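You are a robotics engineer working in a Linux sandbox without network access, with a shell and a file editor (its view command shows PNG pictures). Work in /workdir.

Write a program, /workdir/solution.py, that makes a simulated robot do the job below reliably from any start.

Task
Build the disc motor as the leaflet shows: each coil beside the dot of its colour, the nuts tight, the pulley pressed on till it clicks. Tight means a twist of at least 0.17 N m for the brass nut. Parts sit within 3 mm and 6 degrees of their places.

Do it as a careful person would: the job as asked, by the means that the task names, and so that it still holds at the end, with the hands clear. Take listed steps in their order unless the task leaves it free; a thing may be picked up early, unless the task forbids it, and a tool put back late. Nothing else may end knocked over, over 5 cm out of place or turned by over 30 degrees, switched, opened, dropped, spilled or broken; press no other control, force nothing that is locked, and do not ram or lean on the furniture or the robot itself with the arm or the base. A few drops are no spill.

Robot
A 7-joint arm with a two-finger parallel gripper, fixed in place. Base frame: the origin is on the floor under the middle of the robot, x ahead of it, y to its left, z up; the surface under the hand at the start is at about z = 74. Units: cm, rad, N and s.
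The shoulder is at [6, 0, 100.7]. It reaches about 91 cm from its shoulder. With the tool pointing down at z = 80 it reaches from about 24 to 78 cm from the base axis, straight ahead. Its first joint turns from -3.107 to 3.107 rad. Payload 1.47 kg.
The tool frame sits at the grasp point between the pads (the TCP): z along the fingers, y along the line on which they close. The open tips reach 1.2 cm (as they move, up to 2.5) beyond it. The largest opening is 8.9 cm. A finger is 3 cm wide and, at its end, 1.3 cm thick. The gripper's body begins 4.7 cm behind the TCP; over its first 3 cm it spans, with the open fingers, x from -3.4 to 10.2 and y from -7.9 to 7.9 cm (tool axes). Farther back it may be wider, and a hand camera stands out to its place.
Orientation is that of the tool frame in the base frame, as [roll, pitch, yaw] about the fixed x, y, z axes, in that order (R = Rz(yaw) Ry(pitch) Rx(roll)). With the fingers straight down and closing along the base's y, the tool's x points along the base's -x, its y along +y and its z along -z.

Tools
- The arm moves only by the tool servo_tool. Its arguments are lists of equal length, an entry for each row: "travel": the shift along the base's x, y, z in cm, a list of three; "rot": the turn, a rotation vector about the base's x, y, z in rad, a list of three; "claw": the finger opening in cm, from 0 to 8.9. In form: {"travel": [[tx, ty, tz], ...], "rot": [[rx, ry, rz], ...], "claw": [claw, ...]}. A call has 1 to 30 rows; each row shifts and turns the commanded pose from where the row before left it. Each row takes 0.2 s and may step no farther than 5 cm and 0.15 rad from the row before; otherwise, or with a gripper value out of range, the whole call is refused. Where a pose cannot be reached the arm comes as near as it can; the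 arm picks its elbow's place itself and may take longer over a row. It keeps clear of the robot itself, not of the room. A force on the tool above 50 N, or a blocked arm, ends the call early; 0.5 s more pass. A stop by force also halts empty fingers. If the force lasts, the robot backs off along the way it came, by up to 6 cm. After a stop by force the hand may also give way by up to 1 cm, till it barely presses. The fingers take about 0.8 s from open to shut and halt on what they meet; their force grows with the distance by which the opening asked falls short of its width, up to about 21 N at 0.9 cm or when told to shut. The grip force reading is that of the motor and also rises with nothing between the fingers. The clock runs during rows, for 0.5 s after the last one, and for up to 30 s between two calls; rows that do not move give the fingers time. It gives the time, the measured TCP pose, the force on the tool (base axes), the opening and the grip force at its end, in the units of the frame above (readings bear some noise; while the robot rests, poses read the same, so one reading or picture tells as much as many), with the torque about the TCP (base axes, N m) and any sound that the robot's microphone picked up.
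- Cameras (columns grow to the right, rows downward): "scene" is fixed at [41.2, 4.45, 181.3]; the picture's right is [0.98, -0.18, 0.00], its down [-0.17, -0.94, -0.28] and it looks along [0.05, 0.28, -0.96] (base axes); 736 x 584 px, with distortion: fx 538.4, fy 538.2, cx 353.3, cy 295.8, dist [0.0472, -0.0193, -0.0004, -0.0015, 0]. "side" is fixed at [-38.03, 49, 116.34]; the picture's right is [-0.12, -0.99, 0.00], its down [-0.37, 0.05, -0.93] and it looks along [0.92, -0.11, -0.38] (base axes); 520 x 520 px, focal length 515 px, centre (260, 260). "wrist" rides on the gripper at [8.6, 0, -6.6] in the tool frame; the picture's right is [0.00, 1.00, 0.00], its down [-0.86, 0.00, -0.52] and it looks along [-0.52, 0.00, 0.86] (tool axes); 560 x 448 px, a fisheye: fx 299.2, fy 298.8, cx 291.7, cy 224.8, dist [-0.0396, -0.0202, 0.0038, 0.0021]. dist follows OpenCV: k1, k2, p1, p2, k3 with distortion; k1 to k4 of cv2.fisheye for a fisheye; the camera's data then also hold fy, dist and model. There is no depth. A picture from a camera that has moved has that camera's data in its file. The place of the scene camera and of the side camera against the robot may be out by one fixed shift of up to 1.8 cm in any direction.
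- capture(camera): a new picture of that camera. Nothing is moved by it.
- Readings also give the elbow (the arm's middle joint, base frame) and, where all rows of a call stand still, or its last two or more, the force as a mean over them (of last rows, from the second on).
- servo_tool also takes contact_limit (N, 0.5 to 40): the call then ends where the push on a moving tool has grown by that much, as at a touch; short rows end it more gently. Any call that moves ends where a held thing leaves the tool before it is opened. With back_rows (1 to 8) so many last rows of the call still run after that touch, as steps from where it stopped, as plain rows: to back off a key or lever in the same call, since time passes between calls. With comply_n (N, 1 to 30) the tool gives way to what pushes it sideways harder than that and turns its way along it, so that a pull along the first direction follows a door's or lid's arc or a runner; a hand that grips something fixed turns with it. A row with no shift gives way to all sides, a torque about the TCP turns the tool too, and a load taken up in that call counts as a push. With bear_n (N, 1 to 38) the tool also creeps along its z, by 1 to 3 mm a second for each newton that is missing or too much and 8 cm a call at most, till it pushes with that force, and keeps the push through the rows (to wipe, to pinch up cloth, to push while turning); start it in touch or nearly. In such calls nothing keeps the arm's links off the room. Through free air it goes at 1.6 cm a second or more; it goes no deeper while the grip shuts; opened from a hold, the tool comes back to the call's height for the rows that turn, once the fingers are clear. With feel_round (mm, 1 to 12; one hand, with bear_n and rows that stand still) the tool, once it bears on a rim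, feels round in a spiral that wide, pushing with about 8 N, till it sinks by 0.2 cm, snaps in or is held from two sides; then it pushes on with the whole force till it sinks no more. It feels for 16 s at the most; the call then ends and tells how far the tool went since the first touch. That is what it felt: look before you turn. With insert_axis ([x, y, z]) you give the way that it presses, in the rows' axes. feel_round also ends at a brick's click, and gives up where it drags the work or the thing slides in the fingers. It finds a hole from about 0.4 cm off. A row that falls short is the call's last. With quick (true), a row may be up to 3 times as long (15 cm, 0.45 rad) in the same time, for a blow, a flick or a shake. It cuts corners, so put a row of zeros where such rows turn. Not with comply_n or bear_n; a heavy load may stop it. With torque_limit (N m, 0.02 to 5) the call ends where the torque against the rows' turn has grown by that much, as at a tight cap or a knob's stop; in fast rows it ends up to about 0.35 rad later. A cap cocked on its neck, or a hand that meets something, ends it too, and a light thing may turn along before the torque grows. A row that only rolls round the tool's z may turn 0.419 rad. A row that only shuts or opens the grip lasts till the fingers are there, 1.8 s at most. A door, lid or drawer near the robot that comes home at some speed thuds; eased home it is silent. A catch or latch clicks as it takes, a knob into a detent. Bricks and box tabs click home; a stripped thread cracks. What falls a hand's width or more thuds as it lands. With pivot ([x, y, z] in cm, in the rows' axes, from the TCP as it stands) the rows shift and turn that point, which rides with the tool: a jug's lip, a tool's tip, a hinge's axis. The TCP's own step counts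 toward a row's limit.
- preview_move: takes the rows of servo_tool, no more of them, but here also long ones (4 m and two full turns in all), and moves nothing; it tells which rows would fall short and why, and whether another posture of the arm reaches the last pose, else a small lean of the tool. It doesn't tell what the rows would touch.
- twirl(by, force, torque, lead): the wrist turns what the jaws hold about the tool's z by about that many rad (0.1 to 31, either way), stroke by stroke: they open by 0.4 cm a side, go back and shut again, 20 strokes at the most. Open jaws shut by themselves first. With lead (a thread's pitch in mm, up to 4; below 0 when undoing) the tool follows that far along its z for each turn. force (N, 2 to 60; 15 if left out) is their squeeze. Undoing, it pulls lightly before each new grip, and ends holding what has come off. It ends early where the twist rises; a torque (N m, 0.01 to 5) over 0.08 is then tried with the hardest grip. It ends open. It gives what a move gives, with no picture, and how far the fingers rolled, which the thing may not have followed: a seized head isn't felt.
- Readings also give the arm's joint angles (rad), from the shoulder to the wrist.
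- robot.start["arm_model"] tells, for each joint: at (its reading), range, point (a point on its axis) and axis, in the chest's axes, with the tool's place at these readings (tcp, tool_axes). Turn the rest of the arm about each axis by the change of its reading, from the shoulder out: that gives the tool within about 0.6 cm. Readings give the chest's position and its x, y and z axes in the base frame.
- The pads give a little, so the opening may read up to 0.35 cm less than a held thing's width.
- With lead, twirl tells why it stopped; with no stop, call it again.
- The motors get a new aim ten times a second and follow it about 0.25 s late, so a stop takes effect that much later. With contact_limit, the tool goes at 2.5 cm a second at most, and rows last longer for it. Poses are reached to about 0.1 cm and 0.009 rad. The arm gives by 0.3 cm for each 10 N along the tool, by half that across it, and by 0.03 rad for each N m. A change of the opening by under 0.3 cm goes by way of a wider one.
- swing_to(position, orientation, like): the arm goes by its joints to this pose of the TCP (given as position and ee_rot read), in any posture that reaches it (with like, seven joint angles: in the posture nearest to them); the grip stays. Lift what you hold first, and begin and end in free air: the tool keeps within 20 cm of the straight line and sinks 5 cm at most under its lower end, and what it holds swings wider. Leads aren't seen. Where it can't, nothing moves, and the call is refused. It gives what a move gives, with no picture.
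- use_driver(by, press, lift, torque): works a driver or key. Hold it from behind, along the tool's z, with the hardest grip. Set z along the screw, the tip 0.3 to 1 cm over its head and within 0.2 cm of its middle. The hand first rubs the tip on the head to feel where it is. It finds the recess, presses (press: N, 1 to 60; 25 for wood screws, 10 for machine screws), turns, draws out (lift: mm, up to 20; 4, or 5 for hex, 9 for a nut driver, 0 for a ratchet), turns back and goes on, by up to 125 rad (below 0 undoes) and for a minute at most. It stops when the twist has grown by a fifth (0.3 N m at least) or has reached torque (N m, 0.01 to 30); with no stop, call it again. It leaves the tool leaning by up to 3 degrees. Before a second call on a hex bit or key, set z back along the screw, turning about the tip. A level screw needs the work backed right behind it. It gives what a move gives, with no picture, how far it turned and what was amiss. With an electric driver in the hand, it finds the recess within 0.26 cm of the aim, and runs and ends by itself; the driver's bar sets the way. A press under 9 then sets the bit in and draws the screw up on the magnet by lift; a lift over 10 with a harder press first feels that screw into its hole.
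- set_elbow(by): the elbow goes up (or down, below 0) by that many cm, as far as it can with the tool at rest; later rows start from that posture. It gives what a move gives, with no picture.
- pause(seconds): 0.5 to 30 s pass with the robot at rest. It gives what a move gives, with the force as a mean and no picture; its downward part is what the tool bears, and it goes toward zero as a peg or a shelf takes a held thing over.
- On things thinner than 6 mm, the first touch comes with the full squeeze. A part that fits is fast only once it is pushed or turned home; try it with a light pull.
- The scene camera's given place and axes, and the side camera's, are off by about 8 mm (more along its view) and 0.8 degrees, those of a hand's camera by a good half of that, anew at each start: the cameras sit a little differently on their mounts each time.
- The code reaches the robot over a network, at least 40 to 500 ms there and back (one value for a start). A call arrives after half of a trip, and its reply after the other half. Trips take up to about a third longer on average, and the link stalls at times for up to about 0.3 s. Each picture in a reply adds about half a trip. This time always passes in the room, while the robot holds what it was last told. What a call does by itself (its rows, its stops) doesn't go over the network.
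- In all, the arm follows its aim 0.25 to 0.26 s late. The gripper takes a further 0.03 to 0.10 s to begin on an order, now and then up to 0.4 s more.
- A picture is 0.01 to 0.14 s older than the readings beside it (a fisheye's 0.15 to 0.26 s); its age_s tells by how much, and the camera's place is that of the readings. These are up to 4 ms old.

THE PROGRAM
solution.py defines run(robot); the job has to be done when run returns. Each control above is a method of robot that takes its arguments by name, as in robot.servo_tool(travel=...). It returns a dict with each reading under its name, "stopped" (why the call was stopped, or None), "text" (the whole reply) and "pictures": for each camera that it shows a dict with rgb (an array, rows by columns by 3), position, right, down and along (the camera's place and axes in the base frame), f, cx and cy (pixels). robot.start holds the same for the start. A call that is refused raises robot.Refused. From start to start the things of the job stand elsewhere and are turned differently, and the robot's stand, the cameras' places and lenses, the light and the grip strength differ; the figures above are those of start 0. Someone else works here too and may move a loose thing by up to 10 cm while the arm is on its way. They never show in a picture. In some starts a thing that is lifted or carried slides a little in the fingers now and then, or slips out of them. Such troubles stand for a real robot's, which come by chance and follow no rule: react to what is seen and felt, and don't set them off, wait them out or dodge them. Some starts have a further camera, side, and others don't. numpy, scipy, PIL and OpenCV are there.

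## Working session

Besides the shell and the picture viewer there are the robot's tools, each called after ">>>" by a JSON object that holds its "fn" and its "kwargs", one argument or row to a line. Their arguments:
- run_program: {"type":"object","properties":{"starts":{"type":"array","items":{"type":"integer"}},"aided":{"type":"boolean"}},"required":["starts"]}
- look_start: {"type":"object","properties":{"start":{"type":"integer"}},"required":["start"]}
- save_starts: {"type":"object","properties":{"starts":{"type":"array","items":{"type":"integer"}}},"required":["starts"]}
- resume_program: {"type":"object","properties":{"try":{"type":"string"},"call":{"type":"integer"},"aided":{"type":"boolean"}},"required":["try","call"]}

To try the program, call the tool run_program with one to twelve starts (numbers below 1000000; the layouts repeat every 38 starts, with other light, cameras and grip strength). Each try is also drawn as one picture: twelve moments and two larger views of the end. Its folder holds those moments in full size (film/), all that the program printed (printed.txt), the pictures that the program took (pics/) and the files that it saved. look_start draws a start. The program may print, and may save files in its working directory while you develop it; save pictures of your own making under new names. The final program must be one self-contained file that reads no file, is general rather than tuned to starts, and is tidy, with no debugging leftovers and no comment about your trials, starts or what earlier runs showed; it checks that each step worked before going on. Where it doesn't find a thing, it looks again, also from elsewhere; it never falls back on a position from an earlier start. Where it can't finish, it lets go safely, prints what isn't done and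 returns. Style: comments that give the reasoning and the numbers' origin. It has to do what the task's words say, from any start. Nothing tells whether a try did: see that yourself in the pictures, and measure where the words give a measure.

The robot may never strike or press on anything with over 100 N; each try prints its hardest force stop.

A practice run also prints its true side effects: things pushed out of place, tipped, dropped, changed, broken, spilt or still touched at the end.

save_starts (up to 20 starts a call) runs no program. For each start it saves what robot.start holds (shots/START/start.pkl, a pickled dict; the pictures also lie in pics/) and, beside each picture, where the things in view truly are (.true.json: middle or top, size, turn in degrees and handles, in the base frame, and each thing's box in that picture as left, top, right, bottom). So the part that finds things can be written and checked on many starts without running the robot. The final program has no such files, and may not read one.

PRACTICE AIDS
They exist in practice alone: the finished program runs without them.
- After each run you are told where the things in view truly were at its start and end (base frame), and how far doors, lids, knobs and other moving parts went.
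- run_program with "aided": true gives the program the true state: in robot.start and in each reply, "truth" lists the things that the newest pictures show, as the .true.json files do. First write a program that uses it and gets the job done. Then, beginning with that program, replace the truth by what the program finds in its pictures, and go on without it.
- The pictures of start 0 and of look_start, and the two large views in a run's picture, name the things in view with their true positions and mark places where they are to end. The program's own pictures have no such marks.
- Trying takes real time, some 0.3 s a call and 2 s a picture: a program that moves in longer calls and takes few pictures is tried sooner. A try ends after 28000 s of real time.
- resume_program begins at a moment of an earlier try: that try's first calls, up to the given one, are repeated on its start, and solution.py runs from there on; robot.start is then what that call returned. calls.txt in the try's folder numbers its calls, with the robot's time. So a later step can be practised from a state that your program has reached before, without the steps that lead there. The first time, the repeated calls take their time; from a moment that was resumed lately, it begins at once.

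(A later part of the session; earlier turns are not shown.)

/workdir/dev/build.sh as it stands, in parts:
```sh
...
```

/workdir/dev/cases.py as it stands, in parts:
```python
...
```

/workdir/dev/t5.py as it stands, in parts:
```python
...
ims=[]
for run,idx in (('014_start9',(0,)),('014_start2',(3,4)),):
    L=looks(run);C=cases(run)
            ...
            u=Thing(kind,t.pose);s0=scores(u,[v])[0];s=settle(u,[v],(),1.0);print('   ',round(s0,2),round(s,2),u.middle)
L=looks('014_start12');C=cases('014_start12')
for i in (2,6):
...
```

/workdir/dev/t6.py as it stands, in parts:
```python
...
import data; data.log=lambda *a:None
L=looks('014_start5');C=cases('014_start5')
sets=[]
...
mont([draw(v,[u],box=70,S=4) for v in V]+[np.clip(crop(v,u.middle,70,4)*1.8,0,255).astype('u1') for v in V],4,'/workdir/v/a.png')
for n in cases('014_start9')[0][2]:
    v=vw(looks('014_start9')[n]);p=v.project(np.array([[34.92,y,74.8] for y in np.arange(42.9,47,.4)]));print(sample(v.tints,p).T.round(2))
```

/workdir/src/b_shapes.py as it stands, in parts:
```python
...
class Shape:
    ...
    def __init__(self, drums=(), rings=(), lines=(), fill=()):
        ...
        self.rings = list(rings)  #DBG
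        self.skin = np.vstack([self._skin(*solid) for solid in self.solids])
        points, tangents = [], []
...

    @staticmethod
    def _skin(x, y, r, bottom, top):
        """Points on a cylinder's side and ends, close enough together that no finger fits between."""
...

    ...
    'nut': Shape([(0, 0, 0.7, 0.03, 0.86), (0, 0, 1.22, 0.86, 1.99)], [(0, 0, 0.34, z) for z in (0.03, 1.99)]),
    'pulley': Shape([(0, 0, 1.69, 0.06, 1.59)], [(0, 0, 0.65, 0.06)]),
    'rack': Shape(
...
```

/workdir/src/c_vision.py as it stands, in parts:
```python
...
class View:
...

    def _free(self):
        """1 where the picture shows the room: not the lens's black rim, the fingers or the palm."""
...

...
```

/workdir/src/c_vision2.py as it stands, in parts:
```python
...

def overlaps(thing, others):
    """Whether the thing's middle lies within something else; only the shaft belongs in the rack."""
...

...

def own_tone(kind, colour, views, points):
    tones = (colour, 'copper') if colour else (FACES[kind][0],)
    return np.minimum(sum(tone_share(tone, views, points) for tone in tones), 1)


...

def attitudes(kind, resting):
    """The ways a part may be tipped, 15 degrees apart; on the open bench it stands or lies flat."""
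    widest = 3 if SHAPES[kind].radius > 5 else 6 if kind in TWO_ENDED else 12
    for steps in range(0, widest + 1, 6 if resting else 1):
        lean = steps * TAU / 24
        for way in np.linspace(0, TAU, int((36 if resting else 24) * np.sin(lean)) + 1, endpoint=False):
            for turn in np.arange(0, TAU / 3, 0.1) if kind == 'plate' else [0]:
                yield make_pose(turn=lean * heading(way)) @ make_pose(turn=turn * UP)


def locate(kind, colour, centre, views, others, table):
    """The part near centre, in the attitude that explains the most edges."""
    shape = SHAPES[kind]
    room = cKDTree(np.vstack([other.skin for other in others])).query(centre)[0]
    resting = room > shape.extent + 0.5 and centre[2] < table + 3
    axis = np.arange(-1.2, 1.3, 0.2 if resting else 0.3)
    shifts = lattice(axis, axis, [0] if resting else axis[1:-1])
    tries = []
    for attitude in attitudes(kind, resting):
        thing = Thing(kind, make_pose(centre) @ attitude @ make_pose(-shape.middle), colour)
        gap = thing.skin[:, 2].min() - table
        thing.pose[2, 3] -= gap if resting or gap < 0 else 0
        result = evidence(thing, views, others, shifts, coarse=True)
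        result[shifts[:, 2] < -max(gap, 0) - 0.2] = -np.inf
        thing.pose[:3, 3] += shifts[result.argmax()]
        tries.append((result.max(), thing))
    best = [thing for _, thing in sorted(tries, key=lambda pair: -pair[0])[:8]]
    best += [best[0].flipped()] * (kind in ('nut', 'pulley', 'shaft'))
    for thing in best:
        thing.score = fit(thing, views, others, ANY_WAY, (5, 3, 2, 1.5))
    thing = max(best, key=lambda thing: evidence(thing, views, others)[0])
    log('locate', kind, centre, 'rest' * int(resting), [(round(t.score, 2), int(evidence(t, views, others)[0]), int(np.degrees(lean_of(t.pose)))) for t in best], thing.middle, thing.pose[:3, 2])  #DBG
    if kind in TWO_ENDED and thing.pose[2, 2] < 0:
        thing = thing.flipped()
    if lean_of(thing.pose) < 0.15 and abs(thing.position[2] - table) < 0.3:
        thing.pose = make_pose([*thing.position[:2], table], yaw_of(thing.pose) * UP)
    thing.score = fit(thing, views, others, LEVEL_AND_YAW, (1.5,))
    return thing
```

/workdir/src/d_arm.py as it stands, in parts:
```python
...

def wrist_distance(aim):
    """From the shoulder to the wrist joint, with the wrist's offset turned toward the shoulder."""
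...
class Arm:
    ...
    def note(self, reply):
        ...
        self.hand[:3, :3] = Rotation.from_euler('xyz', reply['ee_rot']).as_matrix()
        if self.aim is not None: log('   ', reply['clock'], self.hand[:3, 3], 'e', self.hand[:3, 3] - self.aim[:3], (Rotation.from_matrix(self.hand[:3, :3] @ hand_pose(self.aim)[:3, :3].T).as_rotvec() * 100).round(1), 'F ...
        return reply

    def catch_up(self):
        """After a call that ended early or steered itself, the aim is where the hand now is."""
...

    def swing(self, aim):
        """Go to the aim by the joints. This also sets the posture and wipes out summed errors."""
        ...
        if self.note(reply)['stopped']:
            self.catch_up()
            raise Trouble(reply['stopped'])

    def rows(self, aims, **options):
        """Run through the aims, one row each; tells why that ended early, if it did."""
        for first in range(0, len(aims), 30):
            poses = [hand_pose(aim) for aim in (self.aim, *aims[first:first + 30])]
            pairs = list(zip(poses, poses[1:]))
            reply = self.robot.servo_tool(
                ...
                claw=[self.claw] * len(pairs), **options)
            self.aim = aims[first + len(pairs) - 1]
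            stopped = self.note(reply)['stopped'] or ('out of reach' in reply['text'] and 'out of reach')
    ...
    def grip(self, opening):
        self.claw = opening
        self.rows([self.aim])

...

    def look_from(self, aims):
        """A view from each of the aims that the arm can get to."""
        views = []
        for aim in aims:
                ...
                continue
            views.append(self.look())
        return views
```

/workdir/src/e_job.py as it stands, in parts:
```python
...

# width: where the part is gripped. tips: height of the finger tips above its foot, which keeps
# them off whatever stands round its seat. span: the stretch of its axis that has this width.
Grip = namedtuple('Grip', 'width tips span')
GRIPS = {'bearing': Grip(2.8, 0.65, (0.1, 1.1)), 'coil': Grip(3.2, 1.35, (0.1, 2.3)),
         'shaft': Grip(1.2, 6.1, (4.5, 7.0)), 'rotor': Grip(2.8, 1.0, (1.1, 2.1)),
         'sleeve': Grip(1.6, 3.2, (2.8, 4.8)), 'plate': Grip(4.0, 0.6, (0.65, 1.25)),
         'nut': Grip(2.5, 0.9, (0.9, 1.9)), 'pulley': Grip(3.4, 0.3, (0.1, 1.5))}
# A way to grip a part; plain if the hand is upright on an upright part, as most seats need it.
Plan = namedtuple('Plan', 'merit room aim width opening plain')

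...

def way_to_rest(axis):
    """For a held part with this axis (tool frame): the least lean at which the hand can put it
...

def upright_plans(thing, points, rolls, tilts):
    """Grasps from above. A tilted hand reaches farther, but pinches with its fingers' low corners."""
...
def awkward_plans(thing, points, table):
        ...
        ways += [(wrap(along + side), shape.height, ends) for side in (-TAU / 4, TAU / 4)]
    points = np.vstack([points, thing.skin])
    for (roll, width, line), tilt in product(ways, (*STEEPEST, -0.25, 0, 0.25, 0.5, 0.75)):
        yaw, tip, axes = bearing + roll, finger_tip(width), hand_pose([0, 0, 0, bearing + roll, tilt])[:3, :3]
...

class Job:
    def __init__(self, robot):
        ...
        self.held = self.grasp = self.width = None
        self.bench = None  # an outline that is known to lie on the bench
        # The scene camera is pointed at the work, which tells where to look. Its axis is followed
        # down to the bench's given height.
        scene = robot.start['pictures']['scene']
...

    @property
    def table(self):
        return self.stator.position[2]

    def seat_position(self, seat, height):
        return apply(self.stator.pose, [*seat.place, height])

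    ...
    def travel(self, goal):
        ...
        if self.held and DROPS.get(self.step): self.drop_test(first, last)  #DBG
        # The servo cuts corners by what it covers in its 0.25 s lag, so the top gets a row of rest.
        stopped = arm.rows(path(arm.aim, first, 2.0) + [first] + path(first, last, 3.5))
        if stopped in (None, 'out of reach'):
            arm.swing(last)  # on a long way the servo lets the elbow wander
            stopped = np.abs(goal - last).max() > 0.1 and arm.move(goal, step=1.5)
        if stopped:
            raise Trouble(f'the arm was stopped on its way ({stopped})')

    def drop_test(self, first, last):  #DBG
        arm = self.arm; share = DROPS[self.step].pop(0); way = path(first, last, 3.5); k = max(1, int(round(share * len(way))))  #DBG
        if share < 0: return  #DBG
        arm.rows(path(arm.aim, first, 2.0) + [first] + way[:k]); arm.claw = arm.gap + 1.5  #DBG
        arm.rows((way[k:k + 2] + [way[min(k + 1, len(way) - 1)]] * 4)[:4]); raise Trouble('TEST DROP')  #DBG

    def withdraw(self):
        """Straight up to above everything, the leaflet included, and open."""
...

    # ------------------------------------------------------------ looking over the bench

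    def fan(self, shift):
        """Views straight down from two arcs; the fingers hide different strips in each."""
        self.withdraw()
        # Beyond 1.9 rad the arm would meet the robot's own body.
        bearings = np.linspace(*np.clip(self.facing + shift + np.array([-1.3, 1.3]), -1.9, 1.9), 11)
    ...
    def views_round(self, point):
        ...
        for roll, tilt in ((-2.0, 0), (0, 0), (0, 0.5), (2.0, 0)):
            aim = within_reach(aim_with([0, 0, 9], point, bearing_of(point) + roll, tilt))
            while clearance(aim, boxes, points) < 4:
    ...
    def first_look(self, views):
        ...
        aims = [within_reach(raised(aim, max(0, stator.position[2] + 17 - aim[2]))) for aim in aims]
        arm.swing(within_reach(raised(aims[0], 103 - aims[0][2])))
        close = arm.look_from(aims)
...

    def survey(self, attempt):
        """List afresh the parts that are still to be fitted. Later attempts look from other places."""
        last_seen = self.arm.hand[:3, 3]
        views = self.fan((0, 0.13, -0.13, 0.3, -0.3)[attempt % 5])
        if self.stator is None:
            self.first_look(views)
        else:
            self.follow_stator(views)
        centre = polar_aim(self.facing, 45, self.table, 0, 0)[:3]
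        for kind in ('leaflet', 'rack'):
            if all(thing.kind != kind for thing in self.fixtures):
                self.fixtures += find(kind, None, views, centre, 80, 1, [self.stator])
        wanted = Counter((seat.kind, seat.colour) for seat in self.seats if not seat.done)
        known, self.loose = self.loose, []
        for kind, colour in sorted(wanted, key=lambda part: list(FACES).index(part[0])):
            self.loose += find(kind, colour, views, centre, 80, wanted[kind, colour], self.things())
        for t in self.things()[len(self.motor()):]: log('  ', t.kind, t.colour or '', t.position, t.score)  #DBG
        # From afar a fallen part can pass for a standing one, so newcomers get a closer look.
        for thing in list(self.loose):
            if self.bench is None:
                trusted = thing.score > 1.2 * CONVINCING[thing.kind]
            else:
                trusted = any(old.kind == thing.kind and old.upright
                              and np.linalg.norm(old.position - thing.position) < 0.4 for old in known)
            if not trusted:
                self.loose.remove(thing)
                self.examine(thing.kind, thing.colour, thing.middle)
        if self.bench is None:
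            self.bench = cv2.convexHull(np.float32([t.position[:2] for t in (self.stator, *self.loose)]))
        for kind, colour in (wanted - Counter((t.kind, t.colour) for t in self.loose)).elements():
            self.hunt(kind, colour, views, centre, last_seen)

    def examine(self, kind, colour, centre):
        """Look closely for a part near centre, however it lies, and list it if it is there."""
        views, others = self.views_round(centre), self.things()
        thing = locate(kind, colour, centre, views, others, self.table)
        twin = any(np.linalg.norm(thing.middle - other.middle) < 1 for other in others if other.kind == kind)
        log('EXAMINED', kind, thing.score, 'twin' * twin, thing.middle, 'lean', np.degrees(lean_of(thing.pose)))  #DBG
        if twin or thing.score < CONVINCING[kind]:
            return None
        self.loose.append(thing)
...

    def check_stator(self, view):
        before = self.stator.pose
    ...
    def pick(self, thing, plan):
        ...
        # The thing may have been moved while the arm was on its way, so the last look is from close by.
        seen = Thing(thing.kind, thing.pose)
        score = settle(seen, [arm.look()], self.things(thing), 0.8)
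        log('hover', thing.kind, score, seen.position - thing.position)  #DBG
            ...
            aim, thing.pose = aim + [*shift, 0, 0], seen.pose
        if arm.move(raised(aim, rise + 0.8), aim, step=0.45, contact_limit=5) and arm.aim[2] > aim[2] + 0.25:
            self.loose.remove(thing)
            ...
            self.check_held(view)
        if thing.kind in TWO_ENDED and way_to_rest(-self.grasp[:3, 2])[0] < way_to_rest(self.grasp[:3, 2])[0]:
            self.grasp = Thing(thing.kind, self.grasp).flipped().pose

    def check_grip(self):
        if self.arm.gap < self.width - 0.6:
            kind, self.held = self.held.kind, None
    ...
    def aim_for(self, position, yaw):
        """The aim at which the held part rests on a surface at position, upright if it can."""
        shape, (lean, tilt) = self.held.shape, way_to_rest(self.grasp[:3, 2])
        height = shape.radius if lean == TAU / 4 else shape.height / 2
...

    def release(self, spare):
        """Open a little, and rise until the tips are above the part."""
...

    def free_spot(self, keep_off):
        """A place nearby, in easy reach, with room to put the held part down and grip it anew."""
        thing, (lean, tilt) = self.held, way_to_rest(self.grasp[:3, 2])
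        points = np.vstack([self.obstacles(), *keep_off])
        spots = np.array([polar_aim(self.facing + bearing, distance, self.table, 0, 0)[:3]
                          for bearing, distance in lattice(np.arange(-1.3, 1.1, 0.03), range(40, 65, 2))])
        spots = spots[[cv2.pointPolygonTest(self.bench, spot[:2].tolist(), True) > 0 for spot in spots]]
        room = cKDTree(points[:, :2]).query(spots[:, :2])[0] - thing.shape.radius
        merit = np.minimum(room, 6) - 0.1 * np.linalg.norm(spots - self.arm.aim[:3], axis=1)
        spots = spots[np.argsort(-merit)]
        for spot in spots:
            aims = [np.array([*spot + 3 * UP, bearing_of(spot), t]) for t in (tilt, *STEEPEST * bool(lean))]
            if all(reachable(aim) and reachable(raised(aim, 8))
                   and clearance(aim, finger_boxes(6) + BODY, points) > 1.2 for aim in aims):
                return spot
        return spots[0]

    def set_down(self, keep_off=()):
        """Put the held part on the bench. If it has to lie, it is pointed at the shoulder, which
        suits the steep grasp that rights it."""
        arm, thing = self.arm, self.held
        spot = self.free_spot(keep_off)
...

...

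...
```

View /workdir/v/a.png

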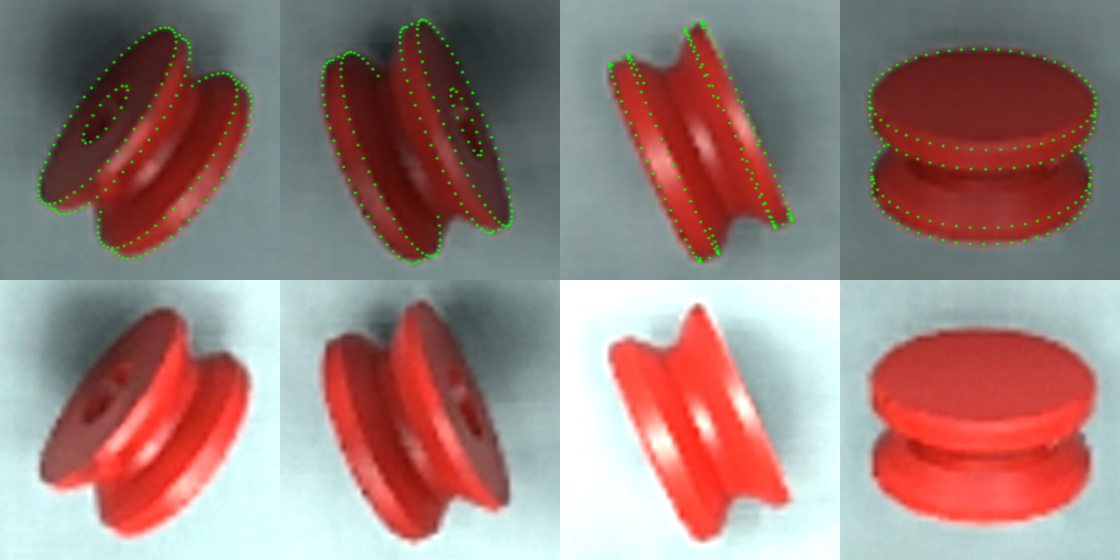

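```bash
cd /workdir; python3 - <<'E'
import re
p='src/b_shapes.py';s=open(p).read()
s=s.replace("""    'pulley': Shape([(0, 0, 1.69, 0.06, 1.59)], [(0, 0, 0.65, 0.06)]),""","""    'pulley': Shape([(0, 0, 1.69, 0.03, 0.33), (0, 0, 1.69, 1.27, 1.59)], [(0, 0, 0.6, 0.03)],
                    fill=[(0, 0, 1.2, 0.33, 1.27)]),""")
open(p,'w').write(s)
p='src/c_vision2.py';s=open(p).read()
i=s.index('def attitudes(')
s=s[:i]+'''def attitudes(kind, resting):
    """The ways a part may be tipped, 15 degrees apart; on the open bench it stands or lies flat."""
    widest = 3 if SHAPES[kind].radius > 5 else 6 if kind in TWO_ENDED else 12
    for steps in range(0, widest + 1, 6 if resting else 1):
        lean = steps * TAU / 24
        for way in np.linspace(0, TAU, int(23.9 * np.sin(lean)) + 1, endpoint=False):
            for turn in np.arange(0, TAU / 3, 0.15) if kind == 'plate' else [0]:
                yield make_pose(turn=lean * heading(way)) @ make_pose(turn=turn * UP)


def contrast(thing, views):
    """By how much the part's tone fills its outline more than a band round it, from -1 to 1."""
    result = []
    for view in views:
        inside = np.zeros(view.free.shape, np.uint8)
        for solid in thing.shape.solids:
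            outline = view.project(apply(thing.pose, Shape.skin_of(*solid)))
            cv2.fillConvexPoly(inside, cv2.convexHull(np.rint(outline).astype(np.int32)), 1)
        band = cv2.dilate(inside, np.ones((15, 15), np.uint8)) - inside
        tone = view.has_tone(tones_of(thing.kind, thing.colour))
        result.append(np.subtract(*[(tone * view.free * mask).sum() / ((view.free * mask).sum() + 20)
                                    for mask in (inside, band)]))
    return np.mean(result)


def locate(kind, colour, centre, views, others, table):
    """The part near centre, in the attitude that best explains the edges and the colours."""
    shape = SHAPES[kind]
    room = cKDTree(np.vstack([other.skin for other in others])).query(centre)[0]
    resting = room > shape.extent and centre[2] < table + 3
    others = [other for other in others if np.linalg.norm(other.middle - centre) < other.shape.extent + 10]
    tones = [cv2.GaussianBlur(view.has_tone(tones_of(kind, colour)), (0, 0), 2) for view in views]
    skin = shape.skin[::len(shape.skin) // 60 + 1]

    def best_shift(pose, span, step):
        thing = Thing(kind, pose, colour)
        gap = thing.skin[:, 2].min() - table
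        if resting or gap < 0:
            thing.pose, gap = nudged(pose, [0, 0, -gap, 0, 0, 0]), 0
        axis = np.arange(-span, span + step / 2, step)
        shifts = lattice(axis, axis, [0] if resting else axis[(axis > -gap - 0.2) & (np.abs(axis) < 1)])
        points = apply(thing.pose, skin) + shifts[:, None]
        merit = evidence(thing, views, others, shifts, coarse=True) + 30 * sum(
            sample(tone, view.project(points)).mean(1) for tone, view in zip(tones, views))
        return merit.max(), make_pose(shifts[merit.argmax()]) @ thing.pose

    def turned(pose, turn):
        middle = apply(pose, shape.middle)
        return make_pose(middle, turn) @ make_pose(-middle) @ pose

    tries = [best_shift(make_pose(centre) @ attitude @ make_pose(-shape.middle), *((2, 0.2) if resting else (1.2, 0.3)))
             for attitude in attitudes(kind, resting)]
    found = []
    for _, pose in sorted(tries, key=lambda pair: -pair[0])[:6]:
        for angle in (0.09, 0.04):
            turns = angle * (np.outer([-1, 0, 1], UP) if resting else np.vstack([np.eye(3), -np.eye(3), 0 * UP]))
            pose = max((best_shift(turned(pose, turn), 0.3, 0.1) for turn in turns), key=lambda pair: pair[0])[1]
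        found.append(Thing(kind, pose, colour))

    def merit(thing):
        thing.score = fit(thing, views, others, ANY_WAY)
        return evidence(thing, views, others)[0] + 30 * len(views) * contrast(thing, views)

    thing = max(found, key=merit)
    if kind in ('nut', 'pulley', 'shaft'):
        thing = max((thing, thing.flipped()), key=merit)
    log('locate', kind, centre, 'rest' * int(resting), [(round(t.score, 2), int(evidence(t, views, others)[0]), round(contrast(t, views), 2), int(np.degrees(lean_of(t.pose)))) for t in [thing] + found[:3]], thing.middle, thing.pose[:3, 2])  #DBG
    if kind in TWO_ENDED and thing.pose[2, 2] < 0:
        thing = thing.flipped()
    if lean_of(thing.pose) < 0.15 and abs(thing.position[2] - table) < 0.3:
        thing.pose = make_pose([*thing.position[:2], table], yaw_of(thing.pose) * UP)
    thing.score = fit(thing, views, others, LEVEL_AND_YAW, (1.5,))
    return thing
'''
s=s.replace('''def own_tone(kind, colour, views, points):
    tones = (colour, 'copper') if colour else (FACES[kind][0],)
    return np.minimum(sum(tone_share(tone, views, points) for tone in tones), 1)
''','''def tones_of(kind, colour):
    return (colour, 'copper') if colour else ('grey', 'black') if kind in ('bearing', 'rotor') else (FACES[kind][0],)


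def own_tone(kind, colour, views, points):
    return np.minimum(sum(tone_share(tone, views, points) for tone in tones_of(kind, colour)), 1)
''')
open(p,'w').write(s)
p='src/b_shapes.py';s=open(p).read()
s=s.replace('self._skin(','self.skin_of(').replace('def _skin(','def skin_of(')
open(p,'w').write(s)
p='src/c_vision.py';s=open(p).read()
s=s.replace('''    def _free(self):''','''    def has_tone(self, tones):
        return np.max([cv2.inRange(self.tints, *np.transpose(TONES[tone])) for tone in tones], 0) / np.float32(255)

    def _free(self):''')
open(p,'w').write(s)
E
cat > dev/t7.py <<'E'
from cases import *
import data
out=[]
data.log=lambda *a: out.append(a)
ims=[]
for run in sys.argv[1:]:
    L=looks(run);C=cases(run);seen=[]
    for i,(kind,c,ls) in enumerate(C):
        if any(k==kind and np.linalg.norm(c-d)<1 for k,d in seen): continue
        seen.append((kind,c))
        V=[vw(L[n]) for n in ls];th=V[0].things
        col=None
        if kind=='coil': col={'014_start2':'blue','014_start5':'blue','014_start9':'red','014_start12':'blue'}[run]
        t0=time.time();t=locate(kind,col,c,V,th,th[0].position[2]);a=out[-1]
        print(run[-2:],i,kind,a[3],f'{time.time()-t0:.1f}s s={t.score:.2f} c={contrast(t,V):.2f}',a[4][0],(t.middle-c).round(1),t.middle.round(2),flush=True)
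        im=draw(V[2],[t],box=110,S=1.5,mask=False);cv2.putText(im,f'{run[-2:]} {i} {kind}',(2,12),0,.45,(0,255,255));ims.append(im)
mont(ims,7,f'/workdir/v/{sys.argv[1]}.png')
E
cd dev; (python3 t7.py 014_start2 014_start9 > /tmp/o1 2>&1 &) ; python3 t7.py 014_start5 014_start12; sleep 20; cat /tmp/o1
```

```text
t5 0 sleeve rest 3.3s s=0.62 c=0.71 (0.62, 142, 0.71, 89) [-0.9  0.3  0.1] [24.63 44.15 74.88]
t5 1 sleeve rest 2.9s s=0.63 c=0.61 (0.63, 146, 0.61, 90) [ 0.1 -0.3  0.1] [25.33 52.6  74.88]
t5 2 coil rest 3.5s s=0.48 c=0.86 (0.48, 124, 0.86, 90) [-0.1  0.1  0. ] [26.72 43.34 75.65]
t5 3 pulley rest 4.8s s=0.46 c=0.91 (0.46, 173, 0.91, 88) [-0.5  0.8  0. ] [26.31 44.09 75.73]
t5 4 pulley rest 4.1s s=0.39 c=0.88 (0.39, 125, 0.88, 88) [0. 0. 0.] [24.71 42.12 75.72]
12 0 nut rest 3.5s s=0.02 c=0.00 (0.02, -52, 0.0, 1) [ 0.2 -0.2 -0.2] [56.15 -2.09 74.98]
12 1 nut rest 4.1s s=0.42 c=0.32 (0.42, 105, 0.32, 175) [0.1 0.1 0.1] [32.36 27.63 75.04]
12 2 bearing rest 3.5s s=0.28 c=0.25 (0.28, 54, 0.26, 91) [-0.1  1.1  0.5] [-4.65 63.85 75.11]
12 3 bearing rest 4.6s s=0.74 c=0.76 (0.74, 321, 0.77, 0) [-0. -0.  0.] [32.38 27.47 74.58]
12 4 nut rest 3.6s s=0.37 c=0.50 (0.37, 76, 0.5, 88) [-0.1 -0.1  0.3] [62.58  0.98 75.24]
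12 6 bearing rest 3.5s s=0.37 c=0.20 (0.37, 117, 0.2, 90) [-0.4  0.9  0.9] [51.   62.82 75.47]
12 7 bearing rest 3.7s s=0.43 c=0.49 (0.43, 152, 0.49, 89) [0.4 0.9 0. ] [56.39 -1.   75.42]
12 19 bearing rest 2.7s s=0.24 c=0.17 (0.24, 27, 0.17, 91) [1.8 1.9 1.1] [ 0.46 67.8  75.66]
12 20 bearing  12.4s s=0.17 c=-0.00 (0.17, -21, -0.0, 73) [ 0.9  0.6 -0.2] [48.55 31.58 78.54]
12 21 bearing  13.8s s=0.14 c=0.02 (0.13, -39, 0.02, 22) [-1.3 -0.3  0.9] [45.51 32.22 79.68]
12 22 bearing  15.1s s=0.16 c=-0.00 (0.16, -23, -0.0, 75) [ 1.  -0.4 -0.5] [47.41 29.34 78.32]
12 23 bearing rest 3.7s s=0.31 c=0.22 (0.31, 58, 0.22, 88) [2.1 1.7 0.6] [-4.49 62.84 75.18]
12 24 pulley rest 5.0s s=0.42 c=0.90 (0.42, 141, 0.9, 88) [ 0.7 -0.6 -0. ] [19.45 53.98 75.63]
12 25 pulley  24.2s s=0.40 c=0.90 (0.4, 134, 0.91, 88) [ 0.  -0.1 -0. ] [56.45 -1.94 78.34]
12 26 pulley rest 4.7s s=0.30 c=0.70 (0.29, 48, 0.63, 4) [-0. -0. -0.] [56.61 -1.89 74.78]
12 30 bearing  15.9s s=0.15 c=-0.00 (0.15, -32, -0.0, 62) [0.1 0.7 0.4] [48.86 31.3  79.23]
12 35 pulley  22.6s s=0.43 c=0.77 (0.43, 132, 0.78, 1) [-0.9  0.3 -2.1] [34.71 38.02 75.5 ]
t2 0 sleeve rest 3.2s s=0.62 c=0.69 (0.62, 150, 0.69, 89) [ 0.1 -0.1  0. ] [22.23 42.96 74.83]
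t2 1 nut rest 3.7s s=0.67 c=0.71 (0.68, 154, 0.7, 1) [ 1.9  0.4 -0.2] [23.99 43.5  75.01]
t2 2 nut rest 4.0s s=0.67 c=0.68 (0.68, 148, 0.68, 1) [-0. -0.  0.] [23.99 43.5  75.01]
t2 3 shaft rest 4.8s s=0.24 c=0.41 (0.24, 27, 0.41, 89) [-0.3  0.2 -0.1] [47.26 37.72 74.79]
t2 4 shaft rest 4.6s s=0.33 c=0.57 (0.33, 80, 0.57, 93) [ 0. -0.  0.] [52.99 37.38 74.87]
t2 10 shaft  17.3s s=0.18 c=-0.01 (0.18, -9, -0.01, 34) [-0.7 -0.1  3.7] [57.04 60.29 78.65]
t2 11 coil rest 3.3s s=0.47 c=0.84 (0.47, 121, 0.84, 90) [ 0.6  0.3 -0. ] [48.22 37.77 75.58]
t9 0 sleeve rest 3.0s s=0.64 c=0.77 (0.64, 157, 0.76, 89) [ 0.2 -0.9  0.1] [34.94 44.89 74.8 ]
t9 2 pulley rest 4.4s s=0.44 c=0.86 (0.44, 149, 0.86, 86) [-2.2  0.1  0. ] [29.11 43.27 75.67]
t9 3 sleeve rest 2.5s s=0.64 c=0.74 (0.64, 160, 0.74, 89) [-0.7  0.2  0.1] [35.21 45.58 74.81]
t9 4 pulley rest 3.9s s=0.42 c=0.88 (0.42, 142, 0.88, 86) [-0.  -0.2  0.9] [29.1  43.27 75.67]
t9 5 coil  7.9s s=0.56 c=0.77 (0.56, 171, 0.77, 40) [-0.1  0.3  1.3] [32.25 32.54 76.45]
t9 8 bearing  4.6s s=0.19 c=0.09 (0.18, -1, 0.1, 93) [-0.4  1.1  0.3] [31.97 33.78 75.67]
t9 9 bearing rest 3.3s s=0.36 c=0.27 (0.36, 110, 0.28, 92) [-0.8  0.5  0.8] [34.29 46.29 75.42]
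t9 10 coil  9.4s s=0.26 c=0.62 (0.27, 34, 0.61, 92) [ 0.3 -0.5  0.7] [29.47 42.96 75.89]
t9 11 coil  13.3s s=0.12 c=0.01 (0.12, -34, 0.01, 81) [1.8 0.4 0.3] [41.68 29.08 81.43]
t9 12 coil  13.1s s=0.14 c=0.03 (0.14, -24, 0.03, 64) [-1.7  1.   1. ] [38.11 33.68 86.53]
t9 13 coil  12.3s s=0.13 c=0.01 (0.13, -31, 0.01, 81) [ 1.5  0.4 -0.3] [41.35 28.77 82.89]
```

```bash
cd /workdir/v; python3 -c "
import cv2,numpy as np
a=cv2.imread('014_start5.png');b=cv2.imread('014_start2.png');cv2.imwrite('a.png',np.vstack([a,b]))"
```

```text
(no output)
```

View /workdir/v/a.png

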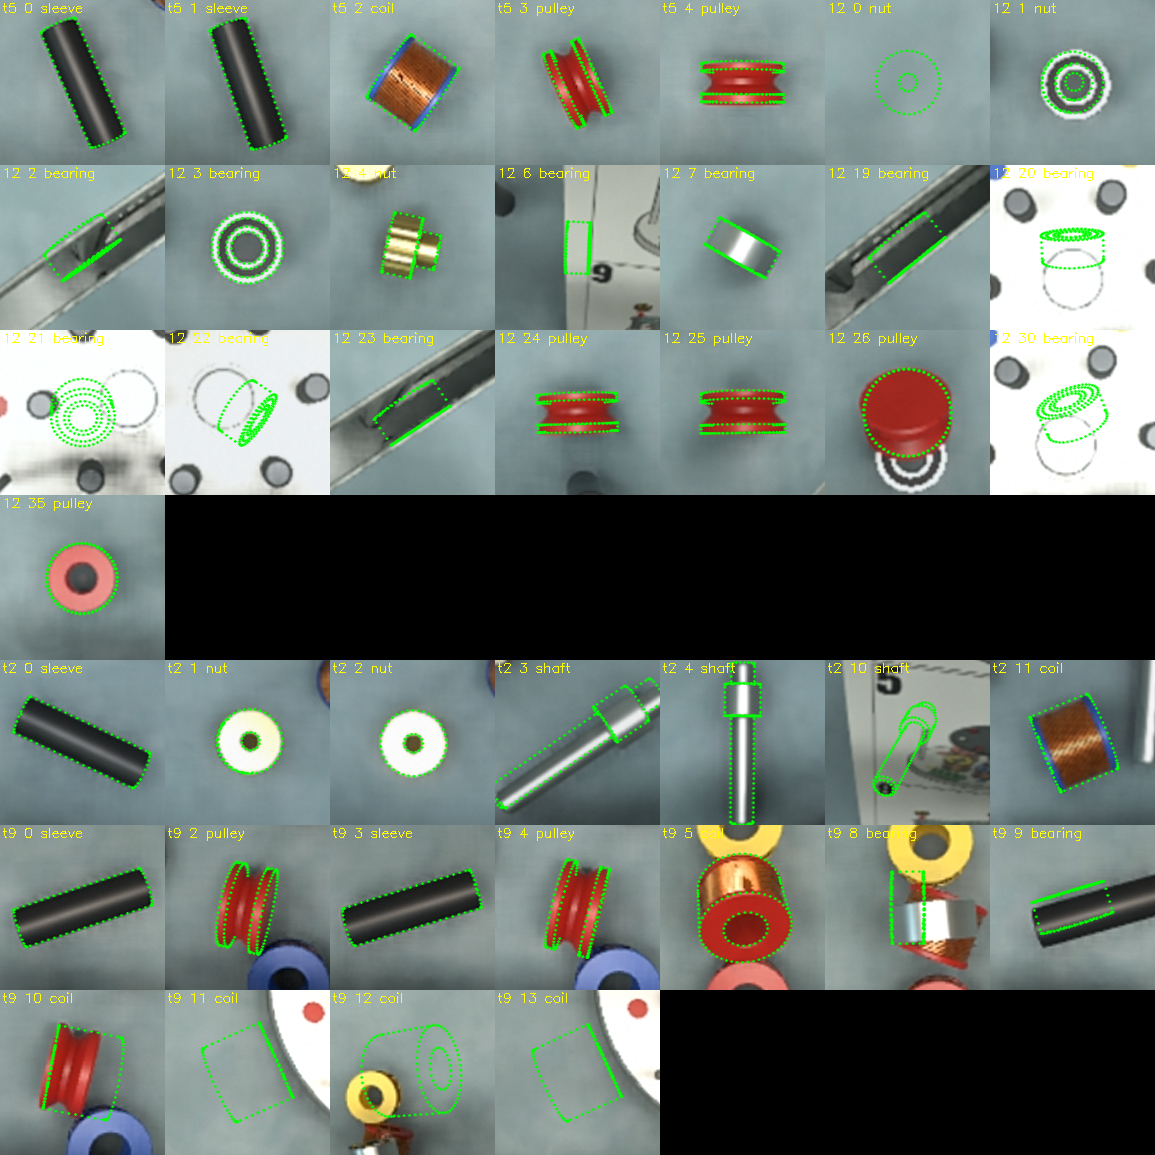

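```bash
cd /workdir; python3 - <<'E'
def sub(p,a,b,n=1):
    s=open(p).read();assert s.count(a)>=1,(p,a[:60]);open(p,'w').write(s.replace(a,b) if n==0 else s.replace(a,b,n))
def between(p,a,b,new):
    s=open(p).read();i=s.index(a);j=s.index(b,i);open(p,'w').write(s[:i]+new+s[j:])
V='src/c_vision2.py';A='src/d_arm.py';J='src/e_job.py'
sub(V,"""            turns = angle * (np.outer([-1, 0, 1], UP) if resting else np.vstack([np.eye(3), -np.eye(3), 0 * UP]))
""","""            turns = angle * np.vstack([np.eye(3), -np.eye(3), 0 * UP])
""")
sub(V,"for angle in (0.09, 0.04):","for angle in (0.1, 0.05, 0.04):")
sub(V,"key=lambda pair: -pair[0])[:6]:","key=lambda pair: -pair[0])[:5]:")
# arm
between(A,"    def catch_up(self):","    def swing(","""    def catch_up(self, rough_yaw=None):
        \"\"\"After a call that ended early or steered itself, the aim is where the hand now is.
        A rough yaw, or else the last joint, tells which whole turn the hand is in.\"\"\"
        position = self.hand[:3, 3]
        if rough_yaw is None:
            rough_yaw = bearing_of(position) - self.reply['joint angles'][6]
        self.aim = np.array([*position, rough_yaw + wrap(yaw_of(self.hand) - rough_yaw),
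                             np.arctan2(self.hand[2, 0], -self.hand[2, 2])])

    @property
    def contorted(self):
        \"\"\"At steep tilts the servo may turn the wrist over; undoing that takes a wide sweep.\"\"\"
        return abs(self.reply['joint angles'][4]) > 1.3

""")
sub(A,"""            poses = [hand_pose(aim) for aim in (self.aim, *aims[first:first + 30])]
""","""            part = [self.aim, *aims[first:first + 30]]
            poses = [hand_pose(aim) for aim in part]
""")
sub(A,"self.aim = aims[first + len(pairs) - 1]","self.aim = part[-1]")
sub(A,"""                self.catch_up()
                return stopped""","""                self.catch_up(part[np.argmin([np.abs(pose - self.hand).sum() for pose in poses])][3])
                return stopped""")
sub(A,"np.array(self.reply['joint angles'])[[2, 6]]" if 0 else "np.array(reply['joint angles'])[[2, 6]]","np.array(reply['joint angles'])[[2, 4, 5, 6]]")
sub(A,"def wrist_distance(aim):","""def overhead(aim):
    \"\"\"Above everything on the bench, the leaflet included.\"\"\"
    return within_reach(raised(aim, max(0, 103 - aim[2])))


def wrist_distance(aim):""")
# job
between(J,"# width: where the part is gripped.","# A way to grip a part","""# width: where the part is gripped. tips: height of the finger tips above its foot, which keeps
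# them off whatever stands round its seat. span: the stretch of its axis that has this width.
# slack: a lean from which it falls back on its foot, about half of that at which it topples.
Grip = namedtuple('Grip', 'width tips span slack')
GRIPS = {'bearing': Grip(2.8, 0.65, (0.1, 1.1), 0.6), 'coil': Grip(3.2, 1.35, (0.1, 2.3), 0.5),
         'shaft': Grip(1.2, 6.1, (4.5, 7.0), 0), 'rotor': Grip(2.8, 1.0, (1.1, 2.1), 0),
         'sleeve': Grip(1.6, 3.2, (2.8, 4.8), 0), 'plate': Grip(4.0, 0.6, (0.65, 1.25), 0),
         'nut': Grip(2.5, 0.9, (0.9, 1.9), 0.25), 'pulley': Grip(3.4, 0.3, (0.1, 1.5), 0.6)}
""")
between(J,"def way_to_rest(axis):","def upright_plans(","""def way_to_rest(kind, axis):
    \"\"\"For a held part with this axis (tool frame): the least lean at which the hand can put it
    down (upright, lying or on its head), and the hand's tilt for that, as mild as may be.\"\"\"
    if abs(axis[1]) > 0.7:  # held by its ends
        return TAU / 4, 0.0
    for lean in (0, TAU / 4, -TAU / 4, np.pi):
        exact = wrap(np.arctan2(axis[0], -axis[2]) + lean)
        slack = min(GRIPS[kind].slack, 0.25 if lean else 1)
        tilt = np.clip(np.clip(exact, STEEPEST[0], 0.6), exact - slack, exact + slack)
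        if STEEPEST[0] - 0.1 < tilt < STEEPEST[1] + 0.15:
            return abs(lean), tilt


""")
between(J,"    points = np.vstack([points, thing.skin])\n    for (roll, width, line)","class Job:","""    points, tilts = np.vstack([points, thing.skin]), (*STEEPEST, -0.4, -0.2, 0, 0.25, 0.5, 0.65, 0.82)
    for (roll, width, line), tilt in product(ways, tilts):
        axes, tip = hand_pose([0, 0, 0, bearing + roll, tilt])[:3, :3], finger_tip(width)
        lean, last_tilt = way_to_rest(thing.kind, axis @ axes)
        progress = lean < lean_of(thing.pose) - 0.7
        last_height = -((thing.skin - line[4]) @ axes @ hand_pose([0, 0, 0, 0, last_tilt])[2, :3]).min()
        for x in np.arange(-1.2, 1.3, 0.2):
            # The fingers' low corners must clear the bench now, and when the part is put down.
            deepest = min((height - 0.12 - 1.55 * abs(np.sin(t)) - x * np.sin(t)) / np.cos(t)
                          for height, t in ((line[4, 2] - table, tilt), (last_height, last_tilt)))
            for depth, spare in product({min(deepest, 1.4), min(deepest, 0.4)}, (1.4, 0.7)):
                held = (line - line[4]) @ axes + [x, 0, tip - depth]
                cover = (np.mean((np.abs(held[:, 0]) < 1.4) & (held[:, 2] < tip - 0.1))
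                         * np.linalg.norm(line[8] - line[0]))
                aim = aim_with(held[4], line[4], bearing + roll, tilt)
                if (abs(roll) < ROLL_LIMIT and cover > 0.4 and lowest(aim, BODY) > table + 0.5
                        and reachable(aim) and reachable(raised(aim, 4))):
                    room = clearance(aim, finger_boxes(width + spare) + BODY, points)
                    merit = (10 * min(room, 0.25) + min(room, 0.7) + min(cover, 1.2) + min(1.5 - abs(x), depth, 0.7)
                             + 2.5 * progress - 0.5 * (width != GRIPS[thing.kind].width)
                             - 0.1 * abs(roll) - 0.3 * max(abs(tilt), abs(last_tilt)))
                    yield Plan(merit, room, aim, width, width + spare, False)


""")
sub(J,"""        self.bench = None  # an outline that is known to lie on the bench
""","""        self.bench = None  # an outline that is known to lie on the bench
        self.last_seen = self.arm.hand[:3, 3]  # where the hand was when a part went missing
""")
between(J,"        # The servo cuts corners by what","    def drop_test(","""        # The servo cuts corners by what it covers in its 0.25 s lag, so the top gets a row of rest.
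        across = [] if arm.contorted or abs(last[4] - first[4]) > 0.9 else path(first, last, 3.5)
        stopped = arm.rows(path(arm.aim, first, 2.0) + [first] + across)
        if stopped in (None, 'out of reach'):
            # On a long way the servo lets the elbow wander; a swing puts the posture right.
            if not across or arm.contorted or not arm.try_swing(last):
                self.rise()
                arm.swing(overhead(last))
            self.check_grip()
            stopped = np.abs(goal - arm.aim).max() > 0.1 and arm.move(last, goal, step=1.5)
        if stopped:
            raise Trouble(f'the arm was stopped on its way ({stopped})')

""")
between(J,"    def withdraw(self):","    # ------------------------------------------------------------ looking over","""    def rise(self):
        arm = self.arm
        if arm.aim is None:  # the starting posture is not one that aims describe
            arm.note(arm.robot.servo_tool(travel=[[0, 0, max(0, 106 - arm.hand[2, 3]) / 8]] * 8,
                                          rot=[[0, 0, 0]] * 8, claw=[OPEN] * 8))
        else:
            arm.move(raised(arm.aim, 0.1), overhead(arm.aim))

""")
sub(J,"""        self.withdraw()
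        # Beyond""","""        self.rise()
        self.arm.grip(OPEN)
        # Beyond""")
sub(A,"""        self.claw = opening
        self.rows([self.aim])""","""        self.claw = opening
        self.note(self.robot.servo_tool(travel=[[0, 0, 0]], rot=[[0, 0, 0]], claw=[opening]))""")
sub(J,"    job.withdraw()\n","    job.rise()\n    job.arm.grip(OPEN)\n")
between(A,"\n    def look_from(self, aims):","            views.append(self.look())","""    def look_from(self, aims):
        \"\"\"A view from each of the aims that the arm can get to.\"\"\"
""")
sub(A,"""            views.append(self.look())
        return views""","""        return [self.look() for aim in aims if self.try_swing(aim)]""")
sub(A,"    def rows(self, aims","""    def try_swing(self, aim):
        try:
            self.swing(aim)
        except self.robot.Refused:
            log('REFUSED', aim)  #DBG
            return False
        return True

    def rows(self, aims""")
sub(J,"aim_with([0, 0, 9], point,","aim_with([0, 0, 10.5], point,")
sub(J,"arm.swing(within_reach(raised(aims[0], 103 - aims[0][2])))","arm.swing(overhead(aims[0]))")
between(J,"    def survey(self, attempt):","    def check_stator(","""    def survey(self, attempt):
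        \"\"\"List the parts that are still to be fitted. Later attempts look from other places.\"\"\"
        views = self.fan((0, 0.13, -0.13, 0.3, -0.3)[attempt % 5])
        if self.stator is None:
            self.first_look(views)
        else:
            self.follow_stator(views)
        centre = polar_aim(self.facing, 45, self.table, 0, 0)[:3]
        for kind in ('leaflet', 'rack'):
            if all(thing.kind != kind for thing in self.fixtures):
                self.fixtures += find(kind, None, views, centre, 80, 1, [self.stator])
        self.loose = [thing for thing in self.loose if still_there(thing, views, self.things(thing))]
        newcomers = []
        for (kind, colour), count in sorted(self.missing().items(), key=lambda item: list(FACES).index(item[0][0])):
            newcomers += find(kind, colour, views, centre, 80, count, self.things() + newcomers)
        for t in self.fixtures + self.loose + newcomers: log('  ', t.kind, t.colour or '', t.position, t.score, 'new' * (t in newcomers))  #DBG
        # From afar a fallen part can pass for a standing one, so doubtful ones get a closer look.
        self.loose += newcomers
        for thing in newcomers:
            if self.bench is not None or thing.score < 1.2 * CONVINCING[thing.kind]:
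                self.loose.remove(thing)
                self.examine(thing.kind, thing.colour, thing.middle)
        if self.bench is None:
            self.bench = cv2.convexHull(np.float32([t.position[:2] for t in (self.stator, *self.loose)]))
        for kind, colour in self.missing().elements():
            self.hunt(kind, colour, views, centre, 2 + attempt)

    def missing(self):
        return (Counter((seat.kind, seat.colour) for seat in self.seats if not seat.done)
                - Counter((thing.kind, thing.colour) for thing in self.loose))

    def on_bench(self, spot, margin):
        return cv2.pointPolygonTest(self.bench, spot[:2].tolist(), True) > -margin

    def examine(self, kind, colour, centre):
        \"\"\"Look closely for a part near centre, however it lies, and list it if it is there.\"\"\"
        views, others = self.views_round(centre), self.things()
        thing = locate(kind, colour, centre, views, others, self.table)
        twin = any(np.linalg.norm(thing.middle - other.middle) < 1
                   for other in others if other.kind == kind or other in self.loose)
        log('EXAMINED', kind, thing.score, contrast(thing, views), 'twin' * twin, thing.middle, 'lean', np.degrees(lean_of(thing.pose)))  #DBG
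        # Edges and colour must both speak for it; on the steel of the motor, steel has no contrast.
        if twin or thing.score + max(contrast(thing, views), 0.6 * thing.score) < 0.75 or thing.score < 0.22:
            return None
        self.loose.append(thing)
        return thing

    def hunt(self, kind, colour, views, centre, count):
        \"\"\"A part that isn't standing on the bench has fallen over, or onto the motor.\"\"\"
        spots = [(strength - 0.008 * np.hypot(*(spot - self.last_seen)[:2]), spot)
                 for strength, spot in spots_on_bench(kind, colour, views, centre, self.things(), 40)
                 if self.on_bench(spot, 15) and range_of(spot) < 90]
        spots = sorted(spots, key=lambda pair: -pair[0])[:count]
        log('HUNT', kind, colour, [(round(float(s), 2), p) for s, p in spots])  #DBG
        if spots and spots[0][0] > 0.1 and self.examine(kind, colour, spots.pop(0)[1]):
            return
        views = self.views_round(self.stator.position + 4 * UP)
        spots = spots_on_motor(kind, colour, views, self.stator, self.things(), count) + spots
        log('HUNT motor', [(round(float(s), 2), p) for s, p in spots])  #DBG
        for _, spot in sorted(spots, key=lambda pair: -pair[0]):
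            if self.examine(kind, colour, spot):
                return

""")
sub(V,"def overlaps(thing, others):","""def still_there(thing, views, others):
    seen = Thing(thing.kind, thing.pose)
    score = settle(seen, best_views(seen, views), others, 0.4)
    return score > CONVINCING[thing.kind] and np.linalg.norm(seen.position - thing.position) < 0.35


def overlaps(thing, others):""")
between(J,"        seen = Thing(thing.kind, thing.pose)\n        score = settle(seen, [arm.look()]","        if arm.move(raised(aim, rise + 0.8)","""        seen, views, others = Thing(thing.kind, thing.pose), [arm.look()], self.things(thing)
        score = settle(seen, views, others, 0.8)
        log('hover', thing.kind, score, scores(thing, views, others)[0], seen.position - thing.position)  #DBG
        if score < CONVINCING[thing.kind] * (1 if thing.upright else 0.6):
            self.loose.remove(thing)
            raise Trouble(f'the {thing.kind} is not where it was')
        aim = plan.aim
        # A fallen part was measured from four sides, which one view outweighs only by a clear gain.
        if thing.upright or score > scores(thing, views, others)[0] + 0.12:
            aim, thing.pose = aim + [*seen.position - thing.position, 0, 0], seen.pose
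""")
sub(J,"""        if thing.kind in TWO_ENDED and way_to_rest(-self.grasp[:3, 2])[0] < way_to_rest(self.grasp[:3, 2])[0]:
""","""        if thing.kind in TWO_ENDED and way_to_rest(thing.kind, -self.grasp[:3, 2])[0] < self.rest[0]:
""")
sub(J,"""    def check_grip(self):
        if self.arm.gap""","""    @property
    def rest(self):
        return way_to_rest(self.held.kind, self.grasp[:3, 2])

    def check_grip(self):
        if self.held and self.arm.gap""")
between(J,"        shape, (lean, tilt) = self.held.shape, way_to_rest","    def release(","""        held, tilt = Thing(self.held.kind, self.grasp), self.rest[1]
        height = -((held.skin - held.middle) @ hand_pose([0, 0, 0, 0, tilt])[2, :3]).min()
        return aim_with(held.middle, position + height * UP, yaw, tilt)

""")
between(J,"    def free_spot(self, keep_off):","    def hook_nearer(","""    def free_spot(self, keep_off):
        \"\"\"A place nearby, in easy reach, with room to put the held part down and grip it anew.\"\"\"
        (lean, tilt), boxes = self.rest, finger_boxes(5) + BODY
        points = np.vstack([self.obstacles(), *keep_off])
        spots = [polar_aim(self.facing + bearing, distance, self.table, 0, 0)[:3]
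                 for bearing, distance in lattice(np.arange(-1.3, 1.1, 0.04), range(40, 65, 2))]
        spots = np.array([spot for spot in spots if self.on_bench(spot, 1)])
        rooms = cKDTree(points[:, :2]).query(spots[:, :2])[0] - self.held.shape.radius

        def merit(spot, room):
            # A part that has to lie first needs room for the steep grasp that rights it.
            aims = [np.array([*spot + 2.5 * UP, bearing_of(spot), t]) for t in (tilt, *STEEPEST * bool(lean))]
            hand = min(clearance(aim, boxes, points) if reachable(aim) and reachable(raised(aim, 8)) else -3
                       for aim in aims)
            return min(room, 6) + 3 * min(room, hand, 1.2) - 0.1 * np.linalg.norm(spot - self.arm.aim[:3])

        return max(zip(spots, rooms), key=lambda pair: merit(*pair))[0]

    def set_down(self, keep_off=()):
        \"\"\"Put the held part on the bench. If it has to lie, it is pointed at the shoulder, which
        suits the steep grasp that rights it.\"\"\"
        arm, thing, spot = self.arm, self.held, self.free_spot(keep_off)
        log('SET DOWN', thing.kind, spot, self.rest)  #DBG
        rolls = np.array([-TAU / 4, TAU / 4] if abs(self.grasp[1, 2]) > 0.7 else [0]) if self.rest[0] else ROLLS
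        yaw, _ = self.plan_drop(spot, bearing_of(spot) + rolls)
        self.travel(self.aim_for(spot + 1.5 * UP, yaw))
        self.check_held(arm.look())
        arm.move(self.aim_for(spot + 0.7 * UP, yaw), self.aim_for(spot - 0.5 * UP, yaw), step=0.2, contact_limit=3)
        self.check_grip()
        self.release(1.0)
        if lean_of(thing.pose) < 0.1:
            thing.pose = make_pose([*thing.position[:2], self.table], yaw_of(thing.pose) * UP)
            self.loose.append(thing)
            return thing
        arm.move(within_reach(raised(arm.aim, 4)))
        thing = self.examine(thing.kind, thing.colour, thing.middle)
        if thing is None:
            raise Trouble('the part did not stay where it was put')
        return thing

""")
sub(J,"and way_to_rest(self.grasp[:3, 2])[0] == 0:","and self.rest[0] == 0:")
sub(J,"""                arm.rows([arm.aim] * 2, bear_n=10, feel_round=4, insert_axis=[0, 0, -1])
                arm.catch_up()""","""                arm.rows([arm.aim] * 2, bear_n=10, feel_round=4, insert_axis=[0, 0, -1])
                arm.catch_up(yaw)""")
sub(J,"""        choice = [thing for thing in self.loose if (thing.kind, thing.colour) == (seat.kind, seat.colour)]
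        if not choice:
            raise Trouble(f'no {seat.kind} was found')
        # What lies on or by the motor goes first, as it may be in the way of the others.
        thing = min(choice, key=lambda thing: np.linalg.norm(thing.position - self.stator.position))
""","""        # What lies on or by the motor goes first, as it may be in the way of the others.
        thing = min(self.parts_for(seat), key=lambda thing: np.linalg.norm(thing.position - self.stator.position))
""")
sub(J,"    def fit_part(self, seat):","""    def parts_for(self, seat):
        parts = [thing for thing in self.loose if (thing.kind, thing.colour) == (seat.kind, seat.colour)]
        if not parts:
            raise Trouble(f'no {seat.kind} was found')
        return parts

    def fit_part(self, seat):""")
sub(J,"""                        self.survey(troubles)
                        surveyed = True""","""                        self.survey(troubles)
                        surveyed = bool(self.parts_for(seat))""")
sub(J,"""                    troubles, surveyed = troubles + 1, False
                    if troubles > 4:""","""                    if surveyed:
                        self.last_seen = self.arm.hand[:3, 3]
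                    troubles, surveyed = troubles + 1, False
                    if troubles > 5:""")
E
bash dev/build.sh; grep -n "way_to_rest\|withdraw" src/*.py; sed -n '/def look(self)/,$p' src/d_arm.py
```

```text
src/e_job.py:47:def way_to_rest(kind, axis):
src/e_job.py:90:        lean, last_tilt = way_to_rest(thing.kind, axis @ axes)
src/e_job.py:396:        if thing.kind in TWO_ENDED and way_to_rest(thing.kind, -self.grasp[:3, 2])[0] < self.rest[0]:
src/e_job.py:401:        return way_to_rest(self.held.kind, self.grasp[:3, 2])
    def look(self):
        """A picture lags the readings by up to 0.26 s, so the arm has to come to rest first."""
        self.note(self.robot.pause(seconds=0.5))
        picture = self.robot.capture(camera='wrist')['pictures']['wrist']
        view = View(picture, self.hand[:3, 3], self.gap, self.mount)
        if self.mat is not None:
            view.set_mat(self.mat)
        self.looks = getattr(self, 'looks', 0) + 1; log('look', self.looks)  #DBG
        job = self.job; pickle.dump(dict(pic={k: v for k, v in picture.items() if k != 'rgb'}, tcp=self.hand[:3, 3], gap=self.gap, mount=self.mount, mat=self.mat, things=[(t.kind, t.pose, t.colour) for t in (job.things() if job.stator else [])], held=job.held and (job.held.kind, job.grasp, job.held.colour)), DUMP); DUMP.flush()  #DBG
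        return view

    def look_from(self, aims):
        """A view from each of the aims that the arm can get to."""
        return [self.look() for aim in aims if self.try_swing(aim)]
```

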